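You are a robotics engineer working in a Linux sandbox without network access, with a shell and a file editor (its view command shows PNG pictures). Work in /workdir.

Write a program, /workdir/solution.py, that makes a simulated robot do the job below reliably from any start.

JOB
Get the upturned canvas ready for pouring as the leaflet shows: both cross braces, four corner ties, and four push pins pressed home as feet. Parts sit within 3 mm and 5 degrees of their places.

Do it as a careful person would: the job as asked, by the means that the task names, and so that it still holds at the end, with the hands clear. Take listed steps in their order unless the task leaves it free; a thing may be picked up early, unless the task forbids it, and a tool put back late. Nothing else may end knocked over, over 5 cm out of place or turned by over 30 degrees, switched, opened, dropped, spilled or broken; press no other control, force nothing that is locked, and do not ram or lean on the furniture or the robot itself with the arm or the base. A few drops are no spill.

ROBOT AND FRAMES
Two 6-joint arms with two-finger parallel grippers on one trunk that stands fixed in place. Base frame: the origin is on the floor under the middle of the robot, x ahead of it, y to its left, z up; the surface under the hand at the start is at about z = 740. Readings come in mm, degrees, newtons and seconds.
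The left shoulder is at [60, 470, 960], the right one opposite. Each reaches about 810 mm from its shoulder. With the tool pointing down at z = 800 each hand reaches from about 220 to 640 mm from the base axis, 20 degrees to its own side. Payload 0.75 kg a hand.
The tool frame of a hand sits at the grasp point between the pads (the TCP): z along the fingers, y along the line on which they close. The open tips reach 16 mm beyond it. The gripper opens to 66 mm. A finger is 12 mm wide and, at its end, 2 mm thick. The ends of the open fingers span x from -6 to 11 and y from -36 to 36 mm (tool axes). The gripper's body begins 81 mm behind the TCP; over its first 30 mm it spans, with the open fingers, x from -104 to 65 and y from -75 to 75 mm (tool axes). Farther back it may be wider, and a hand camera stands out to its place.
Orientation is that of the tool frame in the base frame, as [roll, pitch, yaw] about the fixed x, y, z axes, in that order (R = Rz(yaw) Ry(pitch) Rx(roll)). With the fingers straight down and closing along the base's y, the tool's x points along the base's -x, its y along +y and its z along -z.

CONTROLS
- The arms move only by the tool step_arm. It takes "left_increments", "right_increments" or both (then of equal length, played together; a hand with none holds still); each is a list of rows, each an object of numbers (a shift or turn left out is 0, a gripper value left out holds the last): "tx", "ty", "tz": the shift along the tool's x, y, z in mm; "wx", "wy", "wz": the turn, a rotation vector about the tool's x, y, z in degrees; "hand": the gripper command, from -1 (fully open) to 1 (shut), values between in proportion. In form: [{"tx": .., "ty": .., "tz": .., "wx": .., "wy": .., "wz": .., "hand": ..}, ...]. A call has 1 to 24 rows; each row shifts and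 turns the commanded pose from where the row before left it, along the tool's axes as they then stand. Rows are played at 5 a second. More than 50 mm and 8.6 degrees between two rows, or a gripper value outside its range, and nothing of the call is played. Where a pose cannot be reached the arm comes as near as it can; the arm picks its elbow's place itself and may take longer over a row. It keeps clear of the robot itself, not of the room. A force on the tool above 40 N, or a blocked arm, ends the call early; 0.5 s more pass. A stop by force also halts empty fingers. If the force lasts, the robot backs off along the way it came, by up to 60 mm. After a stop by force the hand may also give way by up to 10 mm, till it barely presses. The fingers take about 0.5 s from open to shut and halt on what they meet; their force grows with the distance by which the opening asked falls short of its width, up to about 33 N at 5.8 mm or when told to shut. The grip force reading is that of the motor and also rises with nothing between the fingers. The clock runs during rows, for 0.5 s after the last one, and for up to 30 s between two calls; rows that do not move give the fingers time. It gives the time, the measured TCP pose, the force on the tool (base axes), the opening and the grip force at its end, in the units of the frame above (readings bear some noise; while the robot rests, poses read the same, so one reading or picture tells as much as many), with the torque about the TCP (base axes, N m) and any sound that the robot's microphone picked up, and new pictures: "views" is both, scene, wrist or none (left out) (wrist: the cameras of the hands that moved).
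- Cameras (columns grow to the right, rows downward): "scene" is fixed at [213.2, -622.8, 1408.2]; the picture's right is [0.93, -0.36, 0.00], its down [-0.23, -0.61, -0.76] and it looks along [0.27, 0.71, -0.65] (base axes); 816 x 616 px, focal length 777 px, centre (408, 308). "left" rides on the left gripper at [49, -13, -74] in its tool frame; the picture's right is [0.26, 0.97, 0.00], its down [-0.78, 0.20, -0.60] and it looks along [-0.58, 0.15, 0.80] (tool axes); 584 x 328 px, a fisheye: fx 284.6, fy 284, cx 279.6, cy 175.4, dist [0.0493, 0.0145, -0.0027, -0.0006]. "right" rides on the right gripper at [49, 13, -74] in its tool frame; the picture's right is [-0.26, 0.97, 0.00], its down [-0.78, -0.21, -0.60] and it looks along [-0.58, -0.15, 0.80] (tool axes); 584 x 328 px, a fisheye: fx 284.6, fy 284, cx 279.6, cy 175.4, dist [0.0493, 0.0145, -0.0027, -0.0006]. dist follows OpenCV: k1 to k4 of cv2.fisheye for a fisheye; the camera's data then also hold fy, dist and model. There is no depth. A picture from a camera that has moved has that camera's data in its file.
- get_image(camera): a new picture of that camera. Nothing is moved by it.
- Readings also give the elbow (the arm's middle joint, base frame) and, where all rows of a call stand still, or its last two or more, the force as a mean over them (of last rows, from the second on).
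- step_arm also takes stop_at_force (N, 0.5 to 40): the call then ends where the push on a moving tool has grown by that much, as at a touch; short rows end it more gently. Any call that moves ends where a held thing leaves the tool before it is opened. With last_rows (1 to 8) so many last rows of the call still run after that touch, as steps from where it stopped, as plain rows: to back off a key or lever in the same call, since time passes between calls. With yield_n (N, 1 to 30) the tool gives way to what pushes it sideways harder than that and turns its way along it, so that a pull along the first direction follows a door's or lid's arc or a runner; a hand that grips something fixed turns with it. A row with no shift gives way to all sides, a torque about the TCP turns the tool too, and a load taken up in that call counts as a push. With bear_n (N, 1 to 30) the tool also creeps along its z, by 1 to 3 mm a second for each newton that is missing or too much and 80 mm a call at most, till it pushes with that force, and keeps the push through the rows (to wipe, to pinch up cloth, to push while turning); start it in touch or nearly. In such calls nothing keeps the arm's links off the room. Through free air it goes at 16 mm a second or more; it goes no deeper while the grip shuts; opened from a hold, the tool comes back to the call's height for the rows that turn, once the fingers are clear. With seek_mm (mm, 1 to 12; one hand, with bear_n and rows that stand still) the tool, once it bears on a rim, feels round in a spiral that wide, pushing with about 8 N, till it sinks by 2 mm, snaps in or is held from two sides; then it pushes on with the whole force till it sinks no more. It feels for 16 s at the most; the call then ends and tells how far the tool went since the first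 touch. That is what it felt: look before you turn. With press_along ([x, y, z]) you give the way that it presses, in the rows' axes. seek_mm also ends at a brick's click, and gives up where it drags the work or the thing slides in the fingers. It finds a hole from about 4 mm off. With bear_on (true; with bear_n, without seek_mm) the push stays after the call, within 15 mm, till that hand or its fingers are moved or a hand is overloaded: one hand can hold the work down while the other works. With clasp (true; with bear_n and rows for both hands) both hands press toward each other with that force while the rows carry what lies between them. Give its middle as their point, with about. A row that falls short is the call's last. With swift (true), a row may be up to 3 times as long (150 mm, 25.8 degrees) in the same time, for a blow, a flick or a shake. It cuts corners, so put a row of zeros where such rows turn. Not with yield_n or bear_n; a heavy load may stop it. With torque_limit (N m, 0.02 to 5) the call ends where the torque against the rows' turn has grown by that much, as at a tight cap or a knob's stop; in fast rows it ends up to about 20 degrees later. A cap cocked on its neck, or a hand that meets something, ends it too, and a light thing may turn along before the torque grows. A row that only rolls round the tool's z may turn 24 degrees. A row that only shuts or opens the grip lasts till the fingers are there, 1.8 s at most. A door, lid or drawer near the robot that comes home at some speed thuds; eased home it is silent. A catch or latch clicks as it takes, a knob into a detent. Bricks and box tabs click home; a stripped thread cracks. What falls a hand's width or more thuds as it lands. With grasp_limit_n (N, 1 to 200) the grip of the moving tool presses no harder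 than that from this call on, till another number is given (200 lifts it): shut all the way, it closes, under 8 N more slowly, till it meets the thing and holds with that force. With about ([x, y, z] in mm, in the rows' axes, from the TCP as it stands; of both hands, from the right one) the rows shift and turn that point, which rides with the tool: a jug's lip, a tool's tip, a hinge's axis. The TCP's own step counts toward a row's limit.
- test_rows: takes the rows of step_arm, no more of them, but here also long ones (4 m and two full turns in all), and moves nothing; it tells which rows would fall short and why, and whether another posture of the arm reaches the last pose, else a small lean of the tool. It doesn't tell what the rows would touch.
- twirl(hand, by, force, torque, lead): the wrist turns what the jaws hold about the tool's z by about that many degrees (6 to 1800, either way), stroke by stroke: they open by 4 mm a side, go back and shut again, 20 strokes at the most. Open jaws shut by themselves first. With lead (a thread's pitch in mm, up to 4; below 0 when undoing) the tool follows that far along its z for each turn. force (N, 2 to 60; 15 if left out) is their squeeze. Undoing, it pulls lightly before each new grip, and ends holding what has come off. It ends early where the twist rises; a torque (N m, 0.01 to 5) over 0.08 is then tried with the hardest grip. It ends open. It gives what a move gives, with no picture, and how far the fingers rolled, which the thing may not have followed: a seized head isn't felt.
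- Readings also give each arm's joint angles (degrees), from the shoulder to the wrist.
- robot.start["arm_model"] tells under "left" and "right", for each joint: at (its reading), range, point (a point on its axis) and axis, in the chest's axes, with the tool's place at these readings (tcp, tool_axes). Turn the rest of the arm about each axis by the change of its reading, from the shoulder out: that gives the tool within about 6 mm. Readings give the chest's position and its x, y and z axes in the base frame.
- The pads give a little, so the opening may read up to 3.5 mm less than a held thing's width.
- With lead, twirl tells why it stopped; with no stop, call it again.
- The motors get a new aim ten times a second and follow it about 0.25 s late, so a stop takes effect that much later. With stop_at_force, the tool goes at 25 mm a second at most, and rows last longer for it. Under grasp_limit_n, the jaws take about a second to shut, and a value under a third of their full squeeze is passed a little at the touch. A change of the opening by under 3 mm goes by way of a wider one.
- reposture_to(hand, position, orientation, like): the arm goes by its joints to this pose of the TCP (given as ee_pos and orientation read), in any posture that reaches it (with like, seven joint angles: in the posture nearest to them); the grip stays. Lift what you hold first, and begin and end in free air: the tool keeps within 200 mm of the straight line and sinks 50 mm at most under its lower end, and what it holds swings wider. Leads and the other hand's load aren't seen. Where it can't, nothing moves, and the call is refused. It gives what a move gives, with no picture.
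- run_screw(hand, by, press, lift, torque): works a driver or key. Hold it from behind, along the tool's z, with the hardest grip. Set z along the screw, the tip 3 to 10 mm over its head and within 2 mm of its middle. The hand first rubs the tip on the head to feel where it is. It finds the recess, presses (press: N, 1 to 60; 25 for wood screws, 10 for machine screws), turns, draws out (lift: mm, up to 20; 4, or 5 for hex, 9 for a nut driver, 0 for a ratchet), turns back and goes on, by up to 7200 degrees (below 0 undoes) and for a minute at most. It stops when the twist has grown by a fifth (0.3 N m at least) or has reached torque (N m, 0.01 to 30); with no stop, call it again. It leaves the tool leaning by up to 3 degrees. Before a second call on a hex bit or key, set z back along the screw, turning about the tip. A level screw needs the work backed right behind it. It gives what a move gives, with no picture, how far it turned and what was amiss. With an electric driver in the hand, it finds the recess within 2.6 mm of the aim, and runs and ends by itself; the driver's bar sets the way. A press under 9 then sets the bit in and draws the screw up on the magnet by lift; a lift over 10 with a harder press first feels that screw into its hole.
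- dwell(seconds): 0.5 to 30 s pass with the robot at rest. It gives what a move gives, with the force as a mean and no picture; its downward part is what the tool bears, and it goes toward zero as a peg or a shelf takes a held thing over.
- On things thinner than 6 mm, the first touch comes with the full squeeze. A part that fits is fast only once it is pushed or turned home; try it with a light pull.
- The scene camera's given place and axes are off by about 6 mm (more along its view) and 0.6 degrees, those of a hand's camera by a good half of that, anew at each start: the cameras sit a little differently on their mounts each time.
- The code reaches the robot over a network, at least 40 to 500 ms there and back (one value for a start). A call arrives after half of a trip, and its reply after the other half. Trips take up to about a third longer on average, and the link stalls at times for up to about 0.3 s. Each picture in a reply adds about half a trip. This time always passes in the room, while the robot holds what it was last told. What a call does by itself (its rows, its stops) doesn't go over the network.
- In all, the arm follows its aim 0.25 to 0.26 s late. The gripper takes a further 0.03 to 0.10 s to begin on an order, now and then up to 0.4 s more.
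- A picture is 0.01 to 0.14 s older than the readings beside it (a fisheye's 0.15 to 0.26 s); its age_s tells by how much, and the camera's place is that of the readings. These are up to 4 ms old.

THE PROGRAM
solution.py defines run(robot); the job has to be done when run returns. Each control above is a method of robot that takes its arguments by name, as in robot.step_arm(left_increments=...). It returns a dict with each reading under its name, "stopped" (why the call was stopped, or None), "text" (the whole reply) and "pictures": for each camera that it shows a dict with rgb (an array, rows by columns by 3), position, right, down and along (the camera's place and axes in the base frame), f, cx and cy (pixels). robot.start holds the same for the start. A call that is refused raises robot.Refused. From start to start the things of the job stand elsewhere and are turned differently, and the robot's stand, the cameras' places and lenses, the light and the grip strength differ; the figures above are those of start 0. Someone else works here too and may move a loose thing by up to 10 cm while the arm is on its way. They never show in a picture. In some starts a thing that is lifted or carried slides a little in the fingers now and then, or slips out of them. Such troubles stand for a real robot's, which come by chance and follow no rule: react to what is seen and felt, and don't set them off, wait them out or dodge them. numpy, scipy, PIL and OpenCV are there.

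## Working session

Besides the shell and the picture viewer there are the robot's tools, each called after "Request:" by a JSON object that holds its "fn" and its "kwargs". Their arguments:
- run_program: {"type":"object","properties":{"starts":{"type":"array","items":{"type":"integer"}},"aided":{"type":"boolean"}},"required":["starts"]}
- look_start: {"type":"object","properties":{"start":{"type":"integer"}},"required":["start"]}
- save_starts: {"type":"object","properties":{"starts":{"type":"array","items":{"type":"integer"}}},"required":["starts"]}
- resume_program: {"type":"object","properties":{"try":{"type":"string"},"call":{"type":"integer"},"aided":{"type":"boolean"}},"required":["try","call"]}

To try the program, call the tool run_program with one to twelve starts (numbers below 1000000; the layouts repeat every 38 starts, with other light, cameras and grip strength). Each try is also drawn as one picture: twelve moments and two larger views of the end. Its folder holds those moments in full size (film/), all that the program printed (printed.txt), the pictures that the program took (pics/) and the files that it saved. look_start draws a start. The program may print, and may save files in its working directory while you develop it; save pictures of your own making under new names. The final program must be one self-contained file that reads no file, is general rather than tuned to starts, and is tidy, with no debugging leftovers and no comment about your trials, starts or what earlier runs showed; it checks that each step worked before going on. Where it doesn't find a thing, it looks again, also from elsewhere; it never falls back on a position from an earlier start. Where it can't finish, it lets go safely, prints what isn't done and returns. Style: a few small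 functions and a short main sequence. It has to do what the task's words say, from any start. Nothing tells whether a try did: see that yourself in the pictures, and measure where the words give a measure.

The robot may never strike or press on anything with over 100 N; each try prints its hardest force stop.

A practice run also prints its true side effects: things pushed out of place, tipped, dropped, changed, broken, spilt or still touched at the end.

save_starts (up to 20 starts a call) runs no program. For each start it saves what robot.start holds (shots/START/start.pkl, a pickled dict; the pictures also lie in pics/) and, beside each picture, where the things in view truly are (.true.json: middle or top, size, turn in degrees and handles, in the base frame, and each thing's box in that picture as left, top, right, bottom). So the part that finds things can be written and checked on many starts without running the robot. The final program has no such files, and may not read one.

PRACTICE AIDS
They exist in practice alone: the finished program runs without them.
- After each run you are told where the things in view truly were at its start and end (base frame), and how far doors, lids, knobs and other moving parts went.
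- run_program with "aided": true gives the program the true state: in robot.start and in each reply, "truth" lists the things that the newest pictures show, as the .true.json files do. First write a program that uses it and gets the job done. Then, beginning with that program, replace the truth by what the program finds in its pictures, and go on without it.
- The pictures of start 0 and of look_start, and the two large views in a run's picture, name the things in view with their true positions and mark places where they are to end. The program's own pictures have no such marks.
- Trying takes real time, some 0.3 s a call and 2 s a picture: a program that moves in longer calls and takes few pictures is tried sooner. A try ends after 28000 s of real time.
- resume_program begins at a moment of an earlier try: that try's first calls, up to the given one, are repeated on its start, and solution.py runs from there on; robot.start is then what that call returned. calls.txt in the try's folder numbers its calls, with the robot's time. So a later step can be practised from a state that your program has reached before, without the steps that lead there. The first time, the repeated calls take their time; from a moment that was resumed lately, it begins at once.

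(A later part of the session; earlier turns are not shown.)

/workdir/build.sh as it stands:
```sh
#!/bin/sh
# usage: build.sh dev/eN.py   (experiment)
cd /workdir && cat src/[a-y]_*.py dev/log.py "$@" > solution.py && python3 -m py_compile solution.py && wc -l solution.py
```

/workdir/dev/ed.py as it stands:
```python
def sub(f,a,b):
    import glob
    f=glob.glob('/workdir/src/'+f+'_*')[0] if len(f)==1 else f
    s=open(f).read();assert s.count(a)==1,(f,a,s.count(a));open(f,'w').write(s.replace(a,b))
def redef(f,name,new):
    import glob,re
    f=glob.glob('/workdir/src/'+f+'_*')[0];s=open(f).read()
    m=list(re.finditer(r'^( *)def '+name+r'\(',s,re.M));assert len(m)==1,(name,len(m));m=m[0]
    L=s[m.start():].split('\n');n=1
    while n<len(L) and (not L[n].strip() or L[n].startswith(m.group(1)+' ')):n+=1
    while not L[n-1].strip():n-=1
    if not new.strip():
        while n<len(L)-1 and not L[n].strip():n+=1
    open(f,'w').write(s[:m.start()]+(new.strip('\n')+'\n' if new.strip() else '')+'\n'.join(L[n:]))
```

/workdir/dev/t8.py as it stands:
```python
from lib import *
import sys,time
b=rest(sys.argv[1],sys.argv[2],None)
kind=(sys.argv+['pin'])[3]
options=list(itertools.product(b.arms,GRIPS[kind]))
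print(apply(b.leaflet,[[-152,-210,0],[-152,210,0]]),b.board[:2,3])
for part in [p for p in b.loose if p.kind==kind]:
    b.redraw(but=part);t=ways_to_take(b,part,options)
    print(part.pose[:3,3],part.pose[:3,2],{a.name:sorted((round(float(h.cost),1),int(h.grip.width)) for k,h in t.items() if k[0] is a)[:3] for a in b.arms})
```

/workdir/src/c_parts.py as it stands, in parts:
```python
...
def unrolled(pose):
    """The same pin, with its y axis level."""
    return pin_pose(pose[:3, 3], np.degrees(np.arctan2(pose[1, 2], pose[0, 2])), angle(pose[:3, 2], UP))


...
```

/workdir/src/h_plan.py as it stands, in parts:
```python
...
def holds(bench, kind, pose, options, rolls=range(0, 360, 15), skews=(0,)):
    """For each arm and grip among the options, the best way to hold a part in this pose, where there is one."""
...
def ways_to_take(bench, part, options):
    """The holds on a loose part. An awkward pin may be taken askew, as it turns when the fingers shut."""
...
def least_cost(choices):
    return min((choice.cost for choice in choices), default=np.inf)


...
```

```bash
cd /workdir/dev && python3 - <<'E'
from ed import *
redef('h','ways_to_take','''def ways_to_take(bench, part, options):
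    """The holds on a loose part. An awkward pin may be taken askew, as it turns when the fingers shut."""
    if part.kind != 'pin':
        return holds(bench, part.kind, part.pose, options)
    for good_enough, step, skews in ((7, 15, (0,)), (19, 10, (0, -14, 14)), (0, 3, (0, -8, 8, -14, 14, -20, 20, -26, 26))):
        ways = holds(bench, 'pin', unrolled(part.pose), options, range(0, 360, step), skews)
        if least_cost(ways.values()) < good_enough:
            break
    return ways
''')
E
time python3 t8.py 024_start25 6_374; python3 t8.py 024_start25 0_59;python3 t8.py 024_start6 "6_3??"; cd ..; ./build.sh
```

```text
[[ 663.12 -286.46  740.  ]
 [ 659.46  133.52  740.  ]] [486. -44.]
[635.56  57.9  748.33] [-0.1   1.    0.01] {'left': [(31.6, 29), (33.1, 29)], 'right': []}
[358.05 168.86 754.18] [-0.14  0.99 -0.09] {'left': [(0.3, 18), (0.3, 18), (0.8, 18)], 'right': [(8.8, 18), (11.7, 18), (17.9, 18)]}
[365.2  212.05 754.5 ] [ 0.98 -0.18 -0.04] {'left': [(5.0, 18), (5.0, 18), (6.9, 18)], 'right': []}
[338.8  -48.21 748.04] [-0.16  0.99 -0.07] {'left': [(4.1, 29), (4.2, 29), (10.7, 18)], 'right': [(4.1, 29), (4.1, 29), (10.6, 18)]}
[[ 653.23 -283.12  740.  ]
 [ 645.9   136.82  740.  ]] [486. -42.]
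[635.62  58.09 748.01] [-0.09  1.   -0.02] {'left': [(23.5, 29), (25.2, 29)], 'right': []}
[357.95 169.36 754.01] [-0.17  0.98 -0.  ] {'left': [(0.8, 18), (0.8, 18), (1.2, 18)], 'right': [(8.6, 18), (16.6, 18), (16.9, 18)]}
[365.   211.8  754.41] [ 0.98 -0.2   0.02] {'left': [(6.9, 29), (6.9, 29), (8.0, 18)], 'right': []}
[338.05 -48.05 747.39] [-0.15  0.99 -0.  ] {'left': [(4.4, 29), (5.4, 29), (12.3, 18)], 'right': [(4.0, 29), (4.0, 29), (12.0, 18)]}
[[ 611. -244.  740.]
 [ 611.  176.  740.]] [442.   0.]
[591.43  78.59 747.64] [-0.26 -0.97  0.01] {'left': [(20.8, 29), (21.9, 29)], 'right': []}
[688.26 275.43 746.98] [ 0.81  0.59 -0.  ] {'left': [(4.0, 29), (4.1, 29), (15.4, 18)], 'right': []}
[594.34 328.04 748.97] [-0.93  0.36  0.01] {'left': [(0.0, 18), (0.6, 18), (4.0, 29)], 'right': []}
[566.53 289.97 747.8 ] [-0.9   0.44 -0.01] {'left': [(1.0, 18), (2.3, 18), (4.0, 29)], 'right': []}
1734 solution.py
real	0m3.541s
user	0m4.154s
sys	0m0.088s
```

Request:
{"fn": "run_program", "kwargs": {"starts": [49,50,57,21,69,32,36,25,20,24,26,27], "aided": true}}

```text
start 49: the program ran to its end; ended at 1566 s after 842 calls; force stops 1, the hardest at 40 N; side effects: none; picture: runs/031_start49/film.png
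truly, at the start (base frame, mm): upturned canvas middle [435.0, 2.0, 759.0], turned -90.0 degrees; cross brace middle [435.0, 148.0, 751.0], turned -180.0 degrees; cross brace middle [435.0, 196.0, 751.0], turned -180.0 degrees; corner tie middle [375.0, -174.0, 750.0], turned -117.0 degrees; corner tie middle [429.0, -210.0, 750.0], turned 89.0 degrees; corner tie middle [523.0, -201.0, 750.0], turned -15.0 degrees; corner tie middle [309.0, -170.0, 750.0], turned 85.0 degrees; red push pin middle [547.0, 217.0, 755.0], turned 115.0 degrees; red push pin middle [288.0, 155.0, 749.0], turned 104.0 degrees; red push pin middle [616.0, 253.0, 749.0], turned 108.0 degrees; red push pin middle [373.0, 248.0, 767.0], turned 117.0 degrees; prep board middle [435.0, 2.0, 748.0], turned -90.0 degrees; yellow t-shirt middle [411.0, 380.0, 763.0], its own corners (two of the hem, then the upper outer ends) [[321.0, 389.0, 742.0], [370.0, 311.0, 755.0], [437.0, 279.0, 751.0], [410.0, 487.0, 741.0]], the middle of its top edge [503.0, 316.0, 754.0], 24% lying open; leaflet middle [693.0, 2.0, 873.0], turned -90.0 degrees; purple t-shirt middle [400.0, -397.0, 761.0], its own corners (two of the hem, then the upper outer ends) [[357.0, -405.0, 745.0], [342.0, -378.0, 742.0], [386.0, -442.0, 741.0], [342.0, -323.0, 741.0]], the middle of its top edge [438.0, -408.0, 746.0], 27% lying open
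truly, at the end (base frame, mm): upturned canvas middle [437.0, 2.0, 759.0], turned -92.0 degrees; cross brace middle [437.0, 2.0, 760.0], turned 88.0 degrees; cross brace middle [437.0, 2.0, 760.0], turned 178.0 degrees; corner tie middle [369.0, -62.0, 769.0], turned -46.0 degrees; corner tie middle [372.0, 70.0, 769.0], turned -137.0 degrees; corner tie middle [501.0, -66.0, 769.0], turned 44.0 degrees; corner tie middle [504.0, 66.0, 769.0], turned 133.0 degrees; red push pin middle [342.0, -87.0, 775.0], turned 102.0 degrees; red push pin middle [526.0, -92.0, 775.0], turned 99.0 degrees; red push pin middle [347.0, 97.0, 775.0], turned -13.0 degrees; red push pin middle [531.0, 92.0, 776.0], turned 36.0 degrees; teal paint jar middle [350.0, -600.0, 772.0], turned -100.0 degrees; purple t-shirt middle [400.0, -397.0, 761.0], its own corners (two of the hem, then the upper outer ends) [[357.0, -405.0, 745.0], [342.0, -378.0, 742.0], [386.0, -442.0, 741.0], [342.0, -323.0, 741.0]], the middle of its top edge [438.0, -408.0, 746.0], 27% lying open; gold paint jar middle [335.0, -685.0, 772.0], turned -83.0 degrees; yellow t-shirt middle [411.0, 380.0, 763.0], its own corners (two of the hem, then the upper outer ends) [[321.0, 389.0, 742.0], [369.0, 311.0, 755.0], [437.0, 280.0, 751.0], [410.0, 487.0, 741.0]], the middle of its top edge [503.0, 316.0, 754.0], 24% lying open; pink paint jar middle [425.0, -665.0, 772.0], turned -87.0 degrees
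Both braces, four ties and four pins are in place.

start 50: the program ran to its end; ended at 1225 s after 693 calls; force stops 0; side effects: none; picture: runs/031_start50/film.png
truly, at the start (base frame, mm): upturned canvas middle [385.0, -48.0, 759.0], turned -90.0 degrees; cross brace middle [385.0, 98.0, 751.0], turned 180.0 degrees; cross brace middle [385.0, 146.0, 751.0], turned 180.0 degrees; corner tie middle [273.0, -203.0, 750.0], turned -26.0 degrees; corner tie middle [359.0, -246.0, 750.0], turned -92.0 degrees; corner tie middle [411.0, -246.0, 750.0], turned -89.0 degrees; corner tie middle [463.0, -246.0, 750.0], turned -94.0 degrees; red push pin middle [263.0, 228.0, 749.0], turned -170.0 degrees; red push pin middle [527.0, 239.0, 749.0], turned -36.0 degrees; red push pin middle [347.0, 198.0, 767.0], turned 107.0 degrees; red push pin middle [557.0, 246.0, 749.0], turned 140.0 degrees; yellow t-shirt middle [362.0, 330.0, 763.0], its own corners (two of the hem, then the upper outer ends) [[271.0, 339.0, 742.0], [320.0, 261.0, 755.0], [387.0, 229.0, 751.0], [360.0, 437.0, 741.0]], the middle of its top edge [453.0, 266.0, 754.0], 24% lying open; prep board middle [385.0, -48.0, 748.0], turned -90.0 degrees; leaflet middle [646.0, -33.0, 873.0], turned -92.0 degrees; purple t-shirt middle [349.0, -447.0, 761.0], its own corners (two of the hem, then the upper outer ends) [[306.0, -455.0, 745.0], [292.0, -428.0, 742.0], [335.0, -492.0, 741.0], [292.0, -374.0, 741.0]], the middle of its top edge [388.0, -458.0, 746.0], 27% lying open
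truly, at the end (base frame, mm): upturned canvas middle [385.0, -50.0, 759.0], turned -90.0 degrees; cross brace middle [386.0, -50.0, 760.0], turned 90.0 degrees; cross brace middle [386.0, -50.0, 760.0], turned 0.0 degrees; corner tie middle [452.0, -115.0, 769.0], turned 45.0 degrees; corner tie middle [451.0, 16.0, 769.0], turned -45.0 degrees; corner tie middle [319.0, 17.0, 769.0], turned 45.0 degrees; corner tie middle [320.0, -116.0, 769.0], turned 135.0 degrees; red push pin middle [477.0, 43.0, 775.0], turned -82.0 degrees; red push pin middle [478.0, -141.0, 775.0], turned 45.0 degrees; red push pin middle [294.0, -142.0, 775.0], turned -75.0 degrees; red push pin middle [293.0, 42.0, 775.0], turned -176.0 degrees; purple t-shirt middle [349.0, -447.0, 761.0], its own corners (two of the hem, then the upper outer ends) [[306.0, -455.0, 745.0], [292.0, -428.0, 742.0], [335.0, -492.0, 741.0], [292.0, -374.0, 741.0]], the middle of its top edge [388.0, -458.0, 746.0], 27% lying open; teal paint jar middle [300.0, -650.0, 772.0], turned -100.0 degrees; yellow t-shirt middle [362.0, 330.0, 763.0], its own corners (two of the hem, then the upper outer ends) [[271.0, 339.0, 742.0], [320.0, 261.0, 755.0], [387.0, 229.0, 751.0], [360.0, 437.0, 741.0]], the middle of its top edge [453.0, 266.0, 754.0], 24% lying open; pink paint jar middle [375.0, -715.0, 772.0], turned -87.0 degrees; gold paint jar middle [285.0, -735.0, 772.0], turned -83.0 degrees
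Both braces, four ties and four pins are in place.

start 57: the program ran to its end; ended at 1171 s after 713 calls; force stops 0; side effects: none; picture: runs/031_start57/film.png
truly, at the start (base frame, mm): upturned canvas middle [448.0, 13.0, 759.0], turned 1.0 degrees; cross brace middle [435.0, 148.0, 751.0], turned 180.0 degrees; cross brace middle [435.0, 196.0, 751.0], turned 180.0 degrees; corner tie middle [335.0, -189.0, 750.0], turned 111.0 degrees; corner tie middle [409.0, -196.0, 750.0], turned -92.0 degrees; corner tie middle [461.0, -196.0, 750.0], turned -89.0 degrees; corner tie middle [522.0, -184.0, 750.0], turned -73.0 degrees; red push pin middle [318.0, 10.0, 755.0], turned 90.0 degrees; red push pin middle [552.0, 278.0, 749.0], turned -170.0 degrees; red push pin middle [485.0, 244.0, 767.0], turned -107.0 degrees; red push pin middle [283.0, 303.0, 749.0], turned 110.0 degrees; yellow t-shirt middle [412.0, 380.0, 763.0], its own corners (two of the hem, then the upper outer ends) [[321.0, 389.0, 742.0], [370.0, 311.0, 755.0], [437.0, 279.0, 751.0], [410.0, 487.0, 741.0]], the middle of its top edge [503.0, 316.0, 754.0], 24% lying open; prep board middle [435.0, 2.0, 748.0], turned -90.0 degrees; leaflet middle [690.0, 15.0, 873.0], turned -91.0 degrees; purple t-shirt middle [399.0, -397.0, 761.0], its own corners (two of the hem, then the upper outer ends) [[356.0, -405.0, 745.0], [342.0, -378.0, 742.0], [385.0, -442.0, 741.0], [342.0, -324.0, 741.0]], the middle of its top edge [438.0, -408.0, 746.0], 27% lying open
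truly, at the end (base frame, mm): upturned canvas middle [460.0, 18.0, 759.0], turned -1.0 degrees; cross brace middle [460.0, 18.0, 760.0], turned 89.0 degrees; cross brace middle [461.0, 18.0, 760.0], turned 179.0 degrees; corner tie middle [527.0, 83.0, 769.0], turned 134.0 degrees; corner tie middle [525.0, -49.0, 769.0], turned 44.0 degrees; corner tie middle [396.0, 85.0, 769.0], turned 44.0 degrees; corner tie middle [393.0, -47.0, 769.0], turned 134.0 degrees; red push pin middle [551.0, -75.0, 775.0], turned -133.0 degrees; red push pin middle [370.0, 112.0, 775.0], turned 58.0 degrees; red push pin middle [554.0, 109.0, 775.0], turned -52.0 degrees; red push pin middle [367.0, -72.0, 775.0], turned 10.0 degrees; teal paint jar middle [350.0, -600.0, 772.0], turned -100.0 degrees; purple t-shirt middle [399.0, -397.0, 761.0], its own corners (two of the hem, then the upper outer ends) [[356.0, -405.0, 745.0], [342.0, -378.0, 742.0], [385.0, -442.0, 741.0], [342.0, -324.0, 741.0]], the middle of its top edge [438.0, -408.0, 746.0], 27% lying open; gold paint jar middle [335.0, -685.0, 772.0], turned -83.0 degrees; yellow t-shirt middle [412.0, 380.0, 763.0], its own corners (two of the hem, then the upper outer ends) [[321.0, 389.0, 742.0], [370.0, 311.0, 755.0], [437.0, 279.0, 751.0], [410.0, 487.0, 741.0]], the middle of its top edge [503.0, 316.0, 754.0], 24% lying open; pink paint jar middle [425.0, -665.0, 772.0], turned -87.0 degrees
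Both braces, four ties and four pins are in place.

start 21: the program ran to its end; ended at 1426 s after 743 calls; force stops 1, the hardest at 40 N; side effects: none; picture: runs/031_start21/film.png
truly, at the start (base frame, mm): upturned canvas middle [485.0, -48.0, 759.0], turned -90.0 degrees; cross brace middle [485.0, 98.0, 751.0], turned -180.0 degrees; cross brace middle [485.0, 146.0, 751.0], turned -180.0 degrees; corner tie middle [407.0, -246.0, 750.0], turned -87.0 degrees; corner tie middle [459.0, -246.0, 750.0], turned -92.0 degrees; corner tie middle [541.0, -217.0, 750.0], turned -39.0 degrees; corner tie middle [342.0, -75.0, 748.0], turned 94.0 degrees; red push pin middle [344.0, 126.0, 751.0], turned 63.0 degrees; red push pin middle [519.0, 198.0, 767.0], turned 163.0 degrees; red push pin middle [663.0, 286.0, 749.0], turned -81.0 degrees; red push pin middle [615.0, 232.0, 749.0], turned 12.0 degrees; prep board middle [485.0, -48.0, 748.0], turned -90.0 degrees; yellow t-shirt middle [462.0, 330.0, 763.0], its own corners (two of the hem, then the upper outer ends) [[371.0, 339.0, 742.0], [420.0, 261.0, 755.0], [487.0, 230.0, 751.0], [460.0, 437.0, 741.0]], the middle of its top edge [553.0, 266.0, 754.0], 24% lying open; leaflet middle [739.0, -58.0, 873.0], turned -91.0 degrees; purple t-shirt middle [450.0, -447.0, 761.0], its own corners (two of the hem, then the upper outer ends) [[407.0, -455.0, 745.0], [392.0, -428.0, 742.0], [436.0, -492.0, 741.0], [392.0, -373.0, 741.0]], the middle of its top edge [488.0, -458.0, 746.0], 27% lying open
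truly, at the end (base frame, mm): upturned canvas middle [490.0, -48.0, 759.0], turned -91.0 degrees; cross brace middle [490.0, -48.0, 760.0], turned 90.0 degrees; cross brace middle [490.0, -48.0, 760.0], turned 179.0 degrees; corner tie middle [424.0, 19.0, 769.0], turned 45.0 degrees; corner tie middle [555.0, -114.0, 769.0], turned -135.0 degrees; corner tie middle [556.0, 17.0, 769.0], turned 134.0 degrees; corner tie middle [423.0, -113.0, 769.0], turned -45.0 degrees; red push pin middle [399.0, 45.0, 775.0], turned 92.0 degrees; red push pin middle [583.0, 44.0, 775.0], turned 58.0 degrees; red push pin middle [397.0, -138.0, 775.0], turned 36.0 degrees; red push pin middle [581.0, -140.0, 775.0], turned 67.0 degrees; teal paint jar middle [400.0, -650.0, 772.0], turned -100.0 degrees; purple t-shirt middle [450.0, -447.0, 761.0], its own corners (two of the hem, then the upper outer ends) [[407.0, -455.0, 745.0], [392.0, -428.0, 742.0], [436.0, -492.0, 741.0], [392.0, -373.0, 741.0]], the middle of its top edge [488.0, -458.0, 746.0], 27% lying open; gold paint jar middle [385.0, -735.0, 772.0], turned -83.0 degrees; yellow t-shirt middle [462.0, 330.0, 763.0], its own corners (two of the hem, then the upper outer ends) [[371.0, 339.0, 742.0], [420.0, 261.0, 755.0], [487.0, 230.0, 751.0], [460.0, 437.0, 741.0]], the middle of its top edge [553.0, 266.0, 754.0], 24% lying open; pink paint jar middle [475.0, -715.0, 772.0], turned -87.0 degrees
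Both braces, four ties and four pins are in place.

start 69: the program ran to its end; ended at 1191 s after 655 calls; force stops 0; side effects: none; picture: runs/031_start69/film.png
truly, at the start (base frame, mm): upturned canvas middle [435.0, 2.0, 759.0], turned -90.0 degrees; cross brace middle [435.0, 148.0, 751.0], turned -180.0 degrees; cross brace middle [435.0, 196.0, 751.0], turned -180.0 degrees; corner tie middle [357.0, -196.0, 750.0], turned -87.0 degrees; corner tie middle [291.0, -109.0, 748.0], turned 88.0 degrees; corner tie middle [438.0, -165.0, 750.0], turned -9.0 degrees; corner tie middle [513.0, -196.0, 750.0], turned -94.0 degrees; red push pin middle [506.0, 248.0, 767.0], turned 153.0 degrees; red push pin middle [606.0, 212.0, 749.0], turned 109.0 degrees; red push pin middle [587.0, 138.0, 749.0], turned -12.0 degrees; red push pin middle [551.0, 241.0, 755.0], turned 21.0 degrees; prep board middle [435.0, 2.0, 748.0], turned -90.0 degrees; yellow t-shirt middle [411.0, 380.0, 763.0], its own corners (two of the hem, then the upper outer ends) [[321.0, 389.0, 742.0], [370.0, 311.0, 755.0], [437.0, 279.0, 751.0], [410.0, 487.0, 741.0]], the middle of its top edge [503.0, 316.0, 754.0], 24% lying open; purple t-shirt middle [400.0, -397.0, 761.0], its own corners (two of the hem, then the upper outer ends) [[357.0, -405.0, 745.0], [342.0, -378.0, 742.0], [386.0, -442.0, 741.0], [342.0, -323.0, 741.0]], the middle of its top edge [438.0, -408.0, 746.0], 27% lying open
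truly, at the end (base frame, mm): upturned canvas middle [438.0, -1.0, 759.0], turned -90.0 degrees; cross brace middle [438.0, -1.0, 760.0], turned -90.0 degrees; cross brace middle [438.0, -1.0, 760.0], turned 180.0 degrees; corner tie middle [503.0, -67.0, 769.0], turned 45.0 degrees; corner tie middle [372.0, -66.0, 769.0], turned 135.0 degrees; corner tie middle [504.0, 64.0, 769.0], turned 135.0 degrees; corner tie middle [373.0, 66.0, 769.0], turned -136.0 degrees; red push pin middle [531.0, 91.0, 775.0], turned 136.0 degrees; red push pin middle [346.0, -92.0, 775.0], turned 165.0 degrees; red push pin middle [530.0, -93.0, 775.0], turned 4.0 degrees; red push pin middle [347.0, 92.0, 775.0], turned 55.0 degrees; teal paint jar middle [350.0, -600.0, 772.0], turned -100.0 degrees; purple t-shirt middle [400.0, -397.0, 761.0], its own corners (two of the hem, then the upper outer ends) [[357.0, -405.0, 745.0], [342.0, -378.0, 742.0], [386.0, -442.0, 741.0], [342.0, -323.0, 741.0]], the middle of its top edge [438.0, -408.0, 746.0], 27% lying open; gold paint jar middle [335.0, -685.0, 772.0], turned -83.0 degrees; yellow t-shirt middle [412.0, 380.0, 763.0], its own corners (two of the hem, then the upper outer ends) [[321.0, 389.0, 742.0], [369.0, 311.0, 755.0], [437.0, 280.0, 751.0], [410.0, 487.0, 741.0]], the middle of its top edge [503.0, 316.0, 754.0], 24% lying open; pink paint jar middle [425.0, -665.0, 772.0], turned -87.0 degrees
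Both braces, four ties and four pins are in place.

start 32: the program ran to its end; ended at 1198 s after 688 calls; force stops 0; side effects: none; picture: runs/031_start32/film.png
truly, at the start (base frame, mm): upturned canvas middle [435.0, 2.0, 759.0], turned -90.0 degrees; cross brace middle [435.0, 148.0, 751.0], turned -180.0 degrees; cross brace middle [435.0, 196.0, 751.0], turned -180.0 degrees; corner tie middle [567.0, -191.0, 750.0], turned -83.0 degrees; corner tie middle [362.0, -170.0, 750.0], turned 134.0 degrees; corner tie middle [461.0, -196.0, 750.0], turned -89.0 degrees; corner tie middle [513.0, -196.0, 750.0], turned -94.0 degrees; red push pin middle [310.0, 116.0, 755.0], turned -176.0 degrees; red push pin middle [600.0, 272.0, 749.0], turned 131.0 degrees; red push pin middle [519.0, 241.0, 767.0], turned 114.0 degrees; red push pin middle [325.0, 238.0, 758.0], turned -29.0 degrees; yellow t-shirt middle [411.0, 380.0, 763.0], its own corners (two of the hem, then the upper outer ends) [[321.0, 389.0, 742.0], [370.0, 311.0, 755.0], [437.0, 279.0, 751.0], [410.0, 487.0, 741.0]], the middle of its top edge [503.0, 316.0, 754.0], 24% lying open; prep board middle [435.0, 2.0, 748.0], turned -90.0 degrees; purple t-shirt middle [400.0, -397.0, 761.0], its own corners (two of the hem, then the upper outer ends) [[357.0, -405.0, 745.0], [342.0, -378.0, 742.0], [386.0, -442.0, 741.0], [342.0, -323.0, 741.0]], the middle of its top edge [438.0, -408.0, 746.0], 27% lying open; leaflet middle [693.0, 2.0, 873.0], turned -90.0 degrees
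truly, at the end (base frame, mm): upturned canvas middle [435.0, 1.0, 759.0], turned -90.0 degrees; cross brace middle [435.0, 1.0, 760.0], turned 90.0 degrees; cross brace middle [435.0, 1.0, 760.0], turned 180.0 degrees; corner tie middle [370.0, -65.0, 769.0], turned -46.0 degrees; corner tie middle [502.0, 67.0, 769.0], turned 135.0 degrees; corner tie middle [501.0, -65.0, 769.0], turned -135.0 degrees; corner tie middle [370.0, 67.0, 769.0], turned -135.0 degrees; red push pin middle [343.0, -90.0, 775.0], turned 86.0 degrees; red push pin middle [344.0, 94.0, 775.0], turned -179.0 degrees; red push pin middle [528.0, 93.0, 775.0], turned -8.0 degrees; red push pin middle [527.0, -91.0, 775.0], turned 71.0 degrees; teal paint jar middle [350.0, -600.0, 772.0], turned -100.0 degrees; purple t-shirt middle [400.0, -397.0, 761.0], its own corners (two of the hem, then the upper outer ends) [[357.0, -405.0, 745.0], [342.0, -378.0, 742.0], [386.0, -442.0, 741.0], [342.0, -323.0, 741.0]], the middle of its top edge [438.0, -408.0, 746.0], 27% lying open; gold paint jar middle [335.0, -685.0, 772.0], turned -83.0 degrees; yellow t-shirt middle [412.0, 380.0, 763.0], its own corners (two of the hem, then the upper outer ends) [[321.0, 389.0, 742.0], [369.0, 311.0, 755.0], [437.0, 280.0, 751.0], [410.0, 487.0, 741.0]], the middle of its top edge [503.0, 316.0, 754.0], 24% lying open; pink paint jar middle [425.0, -665.0, 772.0], turned -87.0 degrees
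Both braces, four ties and four pins are in place.

start 36: the program ran to its end; ended at 1556 s after 697 calls; force stops 0; side effects: none; picture: runs/031_start36/film.png
truly, at the start (base frame, mm): upturned canvas middle [435.0, -48.0, 759.0], turned -90.0 degrees; cross brace middle [490.0, 94.0, 751.0], turned 1.0 degrees; cross brace middle [435.0, 146.0, 751.0], turned -180.0 degrees; corner tie middle [357.0, -246.0, 750.0], turned -87.0 degrees; corner tie middle [409.0, -246.0, 750.0], turned -92.0 degrees; corner tie middle [461.0, -246.0, 750.0], turned -89.0 degrees; corner tie middle [513.0, -246.0, 750.0], turned -94.0 degrees; red push pin middle [387.0, 107.0, 755.0], turned -41.0 degrees; red push pin middle [259.0, -121.0, 749.0], turned -143.0 degrees; red push pin middle [594.0, 186.0, 749.0], turned 155.0 degrees; red push pin middle [524.0, 187.0, 767.0], turned 68.0 degrees; prep board middle [435.0, -48.0, 748.0], turned -90.0 degrees; yellow t-shirt middle [412.0, 330.0, 763.0], its own corners (two of the hem, then the upper outer ends) [[321.0, 339.0, 742.0], [370.0, 261.0, 755.0], [437.0, 229.0, 751.0], [410.0, 437.0, 741.0]], the middle of its top edge [503.0, 266.0, 754.0], 24% lying open; purple t-shirt middle [399.0, -447.0, 761.0], its own corners (two of the hem, then the upper outer ends) [[356.0, -455.0, 745.0], [342.0, -428.0, 742.0], [385.0, -492.0, 741.0], [342.0, -374.0, 741.0]], the middle of its top edge [438.0, -458.0, 746.0], 27% lying open; leaflet middle [693.0, -48.0, 873.0], turned -90.0 degrees; folded teal t-shirt middle [650.0, -429.0, 770.0], turned -89.0 degrees
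truly, at the end (base frame, mm): upturned canvas middle [438.0, -53.0, 759.0], turned -90.0 degrees; cross brace middle [438.0, -54.0, 760.0], turned -90.0 degrees; cross brace middle [438.0, -53.0, 760.0], turned 180.0 degrees; corner tie middle [372.0, -119.0, 769.0], turned 135.0 degrees; corner tie middle [504.0, -119.0, 769.0], turned -135.0 degrees; corner tie middle [504.0, 12.0, 769.0], turned 135.0 degrees; corner tie middle [372.0, 12.0, 769.0], turned -135.0 degrees; red push pin middle [346.0, 38.0, 775.0], turned -145.0 degrees; red push pin middle [530.0, -145.0, 775.0], turned 20.0 degrees; red push pin middle [346.0, -146.0, 775.0], turned -71.0 degrees; red push pin middle [530.0, 39.0, 775.0], turned 75.0 degrees; purple t-shirt middle [399.0, -447.0, 761.0], its own corners (two of the hem, then the upper outer ends) [[356.0, -455.0, 745.0], [342.0, -428.0, 742.0], [385.0, -492.0, 741.0], [342.0, -374.0, 741.0]], the middle of its top edge [438.0, -458.0, 746.0], 27% lying open; teal paint jar middle [350.0, -650.0, 772.0], turned -100.0 degrees; gold paint jar middle [335.0, -735.0, 772.0], turned -83.0 degrees; yellow t-shirt middle [412.0, 330.0, 763.0], its own corners (two of the hem, then the upper outer ends) [[321.0, 339.0, 742.0], [370.0, 261.0, 755.0], [437.0, 229.0, 751.0], [410.0, 437.0, 741.0]], the middle of its top edge [503.0, 266.0, 754.0], 24% lying open; pink paint jar middle [425.0, -715.0, 772.0], turned -87.0 degrees
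Both braces, four ties and four pins are in place.

start 25: the program ran to its end; ended at 1790 s after 884 calls; force stops 0; side effects: none; picture: runs/031_start25/film.png
truly, at the start (base frame, mm): upturned canvas middle [485.0, -48.0, 759.0], turned -90.0 degrees; cross brace middle [485.0, 98.0, 751.0], turned -180.0 degrees; cross brace middle [485.0, 146.0, 751.0], turned -180.0 degrees; corner tie middle [407.0, -246.0, 750.0], turned -87.0 degrees; corner tie middle [361.0, -259.0, 750.0], turned 86.0 degrees; corner tie middle [511.0, -246.0, 750.0], turned -89.0 degrees; corner tie middle [596.0, -244.0, 750.0], turned 89.0 degrees; red push pin middle [359.0, 163.0, 755.0], turned 9.0 degrees; red push pin middle [338.0, -55.0, 749.0], turned 6.0 degrees; red push pin middle [636.0, 50.0, 749.0], turned 7.0 degrees; red push pin middle [362.0, 211.0, 755.0], turned -103.0 degrees; prep board middle [485.0, -48.0, 748.0], turned -90.0 degrees; yellow t-shirt middle [462.0, 330.0, 763.0], its own corners (two of the hem, then the upper outer ends) [[371.0, 339.0, 742.0], [420.0, 261.0, 755.0], [487.0, 230.0, 751.0], [460.0, 437.0, 741.0]], the middle of its top edge [553.0, 266.0, 754.0], 24% lying open; purple t-shirt middle [450.0, -447.0, 761.0], its own corners (two of the hem, then the upper outer ends) [[407.0, -455.0, 745.0], [392.0, -428.0, 742.0], [436.0, -492.0, 741.0], [392.0, -373.0, 741.0]], the middle of its top edge [488.0, -458.0, 746.0], 27% lying open
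truly, at the end (base frame, mm): upturned canvas middle [487.0, -47.0, 759.0], turned -90.0 degrees; cross brace middle [487.0, -47.0, 760.0], turned 90.0 degrees; cross brace middle [487.0, -47.0, 760.0], turned 180.0 degrees; corner tie middle [421.0, 19.0, 769.0], turned -135.0 degrees; corner tie middle [552.0, -114.0, 769.0], turned -135.0 degrees; corner tie middle [553.0, 18.0, 769.0], turned -46.0 degrees; corner tie middle [421.0, -113.0, 769.0], turned -45.0 degrees; red push pin middle [579.0, -139.0, 775.0], turned 45.0 degrees; red push pin middle [395.0, 45.0, 775.0], turned -29.0 degrees; red push pin middle [636.0, 50.0, 749.0], turned 7.0 degrees; red push pin middle [579.0, 45.0, 775.0], turned -103.0 degrees; teal paint jar middle [400.0, -650.0, 772.0], turned -100.0 degrees; purple t-shirt middle [450.0, -447.0, 761.0], its own corners (two of the hem, then the upper outer ends) [[407.0, -455.0, 745.0], [392.0, -428.0, 742.0], [436.0, -492.0, 741.0], [392.0, -373.0, 741.0]], the middle of its top edge [488.0, -458.0, 746.0], 27% lying open; gold paint jar middle [385.0, -735.0, 772.0], turned -83.0 degrees; yellow t-shirt middle [462.0, 330.0, 763.0], its own corners (two of the hem, then the upper outer ends) [[371.0, 339.0, 742.0], [420.0, 261.0, 755.0], [487.0, 230.0, 751.0], [460.0, 437.0, 741.0]], the middle of its top edge [553.0, 266.0, 754.0], 24% lying open; pink paint jar middle [475.0, -715.0, 772.0], turned -87.0 degrees
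Not fitted: pin
What went wrong: the tie is no longer where it was seen; no pin can be reached; a pin is no longer where it was seen

start 20: the program ran to its end; ended at 1433 s after 775 calls; force stops 0; side effects: none; picture: runs/031_start20/film.png
truly, at the start (base frame, mm): upturned canvas middle [485.0, -48.0, 759.0], turned -90.0 degrees; cross brace middle [485.0, 98.0, 751.0], turned -180.0 degrees; cross brace middle [485.0, 146.0, 751.0], turned -180.0 degrees; corner tie middle [407.0, -246.0, 750.0], turned -87.0 degrees; corner tie middle [459.0, -246.0, 750.0], turned -92.0 degrees; corner tie middle [511.0, -246.0, 750.0], turned -89.0 degrees; corner tie middle [582.0, -249.0, 750.0], turned 70.0 degrees; red push pin middle [607.0, 228.0, 749.0], turned 175.0 degrees; red push pin middle [645.0, 239.0, 749.0], turned -115.0 degrees; red push pin middle [604.0, 137.0, 755.0], turned 150.0 degrees; red push pin middle [373.0, 85.0, 755.0], turned -129.0 degrees; purple t-shirt middle [450.0, -447.0, 761.0], its own corners (two of the hem, then the upper outer ends) [[407.0, -455.0, 745.0], [392.0, -428.0, 742.0], [436.0, -492.0, 741.0], [392.0, -373.0, 741.0]], the middle of its top edge [488.0, -458.0, 746.0], 27% lying open; prep board middle [485.0, -48.0, 748.0], turned -90.0 degrees; yellow t-shirt middle [462.0, 330.0, 763.0], its own corners (two of the hem, then the upper outer ends) [[371.0, 339.0, 742.0], [420.0, 261.0, 755.0], [487.0, 230.0, 751.0], [460.0, 437.0, 741.0]], the middle of its top edge [553.0, 266.0, 754.0], 24% lying open; leaflet middle [746.0, -48.0, 873.0], turned -89.0 degrees; folded teal t-shirt middle [700.0, -429.0, 770.0], turned -89.0 degrees
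truly, at the end (base frame, mm): upturned canvas middle [487.0, -50.0, 759.0], turned -90.0 degrees; cross brace middle [487.0, -50.0, 760.0], turned 90.0 degrees; cross brace middle [487.0, -50.0, 760.0], turned 180.0 degrees; corner tie middle [552.0, -117.0, 769.0], turned 45.0 degrees; corner tie middle [553.0, 15.0, 769.0], turned 135.0 degrees; corner tie middle [421.0, 17.0, 769.0], turned 45.0 degrees; corner tie middle [420.0, -116.0, 769.0], turned 135.0 degrees; red push pin middle [395.0, 42.0, 775.0], turned 152.0 degrees; red push pin middle [579.0, -142.0, 775.0], turned -153.0 degrees; red push pin middle [395.0, -142.0, 775.0], turned -108.0 degrees; red push pin middle [579.0, 42.0, 775.0], turned -98.0 degrees; teal paint jar middle [400.0, -650.0, 772.0], turned -100.0 degrees; purple t-shirt middle [450.0, -447.0, 761.0], its own corners (two of the hem, then the upper outer ends) [[407.0, -455.0, 745.0], [392.0, -428.0, 742.0], [436.0, -492.0, 741.0], [392.0, -373.0, 741.0]], the middle of its top edge [488.0, -458.0, 746.0], 27% lying open; gold paint jar middle [385.0, -735.0, 772.0], turned -83.0 degrees; yellow t-shirt middle [462.0, 330.0, 763.0], its own corners (two of the hem, then the upper outer ends) [[371.0, 339.0, 742.0], [420.0, 261.0, 755.0], [487.0, 230.0, 751.0], [460.0, 437.0, 741.0]], the middle of its top edge [553.0, 266.0, 754.0], 24% lying open; pink paint jar middle [475.0, -715.0, 772.0], turned -87.0 degrees
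Both braces, four ties and four pins are in place.

start 24: the program ran to its end; ended at 1316 s after 736 calls; force stops 0; side effects: none; picture: runs/031_start24/film.png
truly, at the start (base frame, mm): upturned canvas middle [453.0, -55.0, 759.0], turned -1.0 degrees; cross brace middle [485.0, 98.0, 751.0], turned 180.0 degrees; cross brace middle [485.0, 146.0, 751.0], turned 180.0 degrees; corner tie middle [407.0, -246.0, 750.0], turned -87.0 degrees; corner tie middle [459.0, -246.0, 750.0], turned -92.0 degrees; corner tie middle [511.0, -246.0, 750.0], turned -89.0 degrees; corner tie middle [563.0, -246.0, 750.0], turned -94.0 degrees; red push pin middle [334.0, 207.0, 749.0], turned 18.0 degrees; red push pin middle [599.0, 260.0, 749.0], turned 111.0 degrees; red push pin middle [334.0, 156.0, 749.0], turned 30.0 degrees; red push pin middle [606.0, 132.0, 755.0], turned 162.0 degrees; yellow t-shirt middle [462.0, 330.0, 763.0], its own corners (two of the hem, then the upper outer ends) [[371.0, 339.0, 742.0], [420.0, 261.0, 755.0], [487.0, 229.0, 751.0], [460.0, 437.0, 741.0]], the middle of its top edge [553.0, 266.0, 754.0], 24% lying open; prep board middle [485.0, -48.0, 748.0], turned -90.0 degrees; purple t-shirt middle [449.0, -447.0, 761.0], its own corners (two of the hem, then the upper outer ends) [[406.0, -455.0, 745.0], [392.0, -428.0, 742.0], [435.0, -492.0, 741.0], [392.0, -374.0, 741.0]], the middle of its top edge [488.0, -458.0, 746.0], 27% lying open
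truly, at the end (base frame, mm): upturned canvas middle [456.0, -58.0, 759.0], turned -2.0 degrees; cross brace middle [456.0, -58.0, 760.0], turned 88.0 degrees; cross brace middle [456.0, -58.0, 760.0], turned 178.0 degrees; corner tie middle [388.0, -121.0, 769.0], turned -47.0 degrees; corner tie middle [520.0, -125.0, 769.0], turned -137.0 degrees; corner tie middle [392.0, 10.0, 769.0], turned 43.0 degrees; corner tie middle [524.0, 6.0, 769.0], turned -47.0 degrees; red push pin middle [367.0, 37.0, 775.0], turned -6.0 degrees; red push pin middle [551.0, 31.0, 775.0], turned -106.0 degrees; red push pin middle [545.0, -152.0, 775.0], turned 42.0 degrees; red push pin middle [362.0, -147.0, 775.0], turned -166.0 degrees; teal paint jar middle [400.0, -650.0, 772.0], turned -100.0 degrees; purple t-shirt middle [449.0, -447.0, 761.0], its own corners (two of the hem, then the upper outer ends) [[406.0, -455.0, 745.0], [392.0, -428.0, 742.0], [435.0, -492.0, 741.0], [392.0, -374.0, 741.0]], the middle of its top edge [488.0, -458.0, 746.0], 27% lying open; gold paint jar middle [385.0, -735.0, 772.0], turned -83.0 degrees; yellow t-shirt middle [462.0, 330.0, 763.0], its own corners (two of the hem, then the upper outer ends) [[371.0, 339.0, 742.0], [420.0, 261.0, 755.0], [487.0, 229.0, 751.0], [460.0, 437.0, 741.0]], the middle of its top edge [553.0, 266.0, 754.0], 24% lying open; pink paint jar middle [475.0, -715.0, 772.0], turned -87.0 degrees
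Both braces, four ties and four pins are in place.

start 26: the program ran to its end; ended at 1601 s after 851 calls; force stops 0; side effects: none; picture: runs/031_start26/film.png
truly, at the start (base frame, mm): upturned canvas middle [485.0, -48.0, 759.0], turned -90.0 degrees; cross brace middle [485.0, 98.0, 751.0], turned 180.0 degrees; cross brace middle [485.0, 146.0, 751.0], turned 180.0 degrees; corner tie middle [381.0, -229.0, 750.0], turned -102.0 degrees; corner tie middle [451.0, -261.0, 750.0], turned 95.0 degrees; corner tie middle [511.0, -246.0, 750.0], turned -89.0 degrees; corner tie middle [583.0, -228.0, 750.0], turned 103.0 degrees; red push pin middle [407.0, 196.0, 767.0], turned 90.0 degrees; red push pin middle [333.0, 190.0, 749.0], turned 49.0 degrees; red push pin middle [579.0, 333.0, 749.0], turned 82.0 degrees; red push pin middle [337.0, 108.0, 749.0], turned -63.0 degrees; yellow t-shirt middle [462.0, 330.0, 763.0], its own corners (two of the hem, then the upper outer ends) [[371.0, 339.0, 742.0], [420.0, 261.0, 755.0], [487.0, 229.0, 751.0], [460.0, 437.0, 741.0]], the middle of its top edge [553.0, 266.0, 754.0], 24% lying open; prep board middle [485.0, -48.0, 748.0], turned -90.0 degrees
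truly, at the end (base frame, mm): upturned canvas middle [456.0, -50.0, 759.0], turned -90.0 degrees; cross brace middle [456.0, -50.0, 760.0], turned 90.0 degrees; cross brace middle [456.0, -50.0, 760.0], turned 180.0 degrees; corner tie middle [390.0, -116.0, 769.0], turned 135.0 degrees; corner tie middle [523.0, 15.0, 769.0], turned 135.0 degrees; corner tie middle [391.0, 16.0, 769.0], turned -135.0 degrees; corner tie middle [522.0, -116.0, 769.0], turned 45.0 degrees; red push pin middle [549.0, 41.0, 775.0], turned 11.0 degrees; red push pin middle [364.0, -142.0, 775.0], turned -100.0 degrees; red push pin middle [365.0, 42.0, 775.0], turned 146.0 degrees; red push pin middle [548.0, -142.0, 775.0], turned 123.0 degrees; teal paint jar middle [400.0, -650.0, 772.0], turned -100.0 degrees; purple t-shirt middle [449.0, -447.0, 761.0], its own corners (two of the hem, then the upper outer ends) [[406.0, -455.0, 745.0], [392.0, -428.0, 742.0], [435.0, -492.0, 741.0], [392.0, -374.0, 741.0]], the middle of its top edge [488.0, -458.0, 746.0], 27% lying open; gold paint jar middle [385.0, -735.0, 772.0], turned -83.0 degrees; yellow t-shirt middle [462.0, 330.0, 763.0], its own corners (two of the hem, then the upper outer ends) [[371.0, 339.0, 742.0], [420.0, 261.0, 755.0], [487.0, 229.0, 751.0], [460.0, 437.0, 741.0]], the middle of its top edge [553.0, 266.0, 754.0], 24% lying open; pink paint jar middle [475.0, -715.0, 772.0], turned -87.0 degrees
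Both braces, four ties and four pins are in place.

start 27: the program ran to its end; ended at 1336 s after 732 calls; force stops 0; side effects: none; picture: runs/031_start27/film.png
truly, at the start (base frame, mm): upturned canvas middle [502.0, -51.0, 759.0], turned -82.0 degrees; cross brace middle [485.0, 98.0, 751.0], turned 180.0 degrees; cross brace middle [485.0, 146.0, 751.0], turned 180.0 degrees; corner tie middle [377.0, -303.0, 750.0], turned -178.0 degrees; corner tie middle [459.0, -246.0, 750.0], turned -92.0 degrees; corner tie middle [511.0, -246.0, 750.0], turned -89.0 degrees; corner tie middle [563.0, -246.0, 750.0], turned -94.0 degrees; red push pin middle [331.0, 218.0, 749.0], turned 16.0 degrees; red push pin middle [676.0, 228.0, 749.0], turned -105.0 degrees; red push pin middle [359.0, 113.0, 755.0], turned -179.0 degrees; red push pin middle [604.0, 240.0, 749.0], turned -19.0 degrees; yellow t-shirt middle [462.0, 330.0, 763.0], its own corners (two of the hem, then the upper outer ends) [[371.0, 339.0, 742.0], [420.0, 261.0, 755.0], [487.0, 229.0, 751.0], [460.0, 437.0, 741.0]], the middle of its top edge [553.0, 266.0, 754.0], 24% lying open; prep board middle [485.0, -48.0, 748.0], turned -90.0 degrees
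truly, at the end (base frame, mm): upturned canvas middle [504.0, -49.0, 759.0], turned -82.0 degrees; cross brace middle [503.0, -49.0, 760.0], turned 98.0 degrees; cross brace middle [504.0, -49.0, 760.0], turned -172.0 degrees; corner tie middle [447.0, -123.0, 769.0], turned -38.0 degrees; corner tie middle [560.0, 25.0, 769.0], turned -37.0 degrees; corner tie middle [430.0, 7.0, 769.0], turned -127.0 degrees; corner tie middle [578.0, -106.0, 769.0], turned -127.0 degrees; red push pin middle [607.0, -128.0, 775.0], turned 42.0 degrees; red push pin middle [400.0, 30.0, 775.0], turned -24.0 degrees; red push pin middle [583.0, 54.0, 775.0], turned -94.0 degrees; red push pin middle [424.0, -152.0, 775.0], turned 102.0 degrees; teal paint jar middle [400.0, -650.0, 772.0], turned -100.0 degrees; purple t-shirt middle [449.0, -447.0, 761.0], its own corners (two of the hem, then the upper outer ends) [[406.0, -455.0, 745.0], [392.0, -428.0, 742.0], [435.0, -492.0, 741.0], [392.0, -374.0, 741.0]], the middle of its top edge [488.0, -458.0, 746.0], 27% lying open; gold paint jar middle [385.0, -735.0, 772.0], turned -83.0 degrees; yellow t-shirt middle [462.0, 330.0, 763.0], its own corners (two of the hem, then the upper outer ends) [[371.0, 339.0, 742.0], [420.0, 261.0, 755.0], [487.0, 229.0, 751.0], [460.0, 437.0, 741.0]], the middle of its top edge [553.0, 266.0, 754.0], 24% lying open; pink paint jar middle [475.0, -715.0, 772.0], turned -87.0 degrees
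Both braces, four ties and four pins are in place.
```

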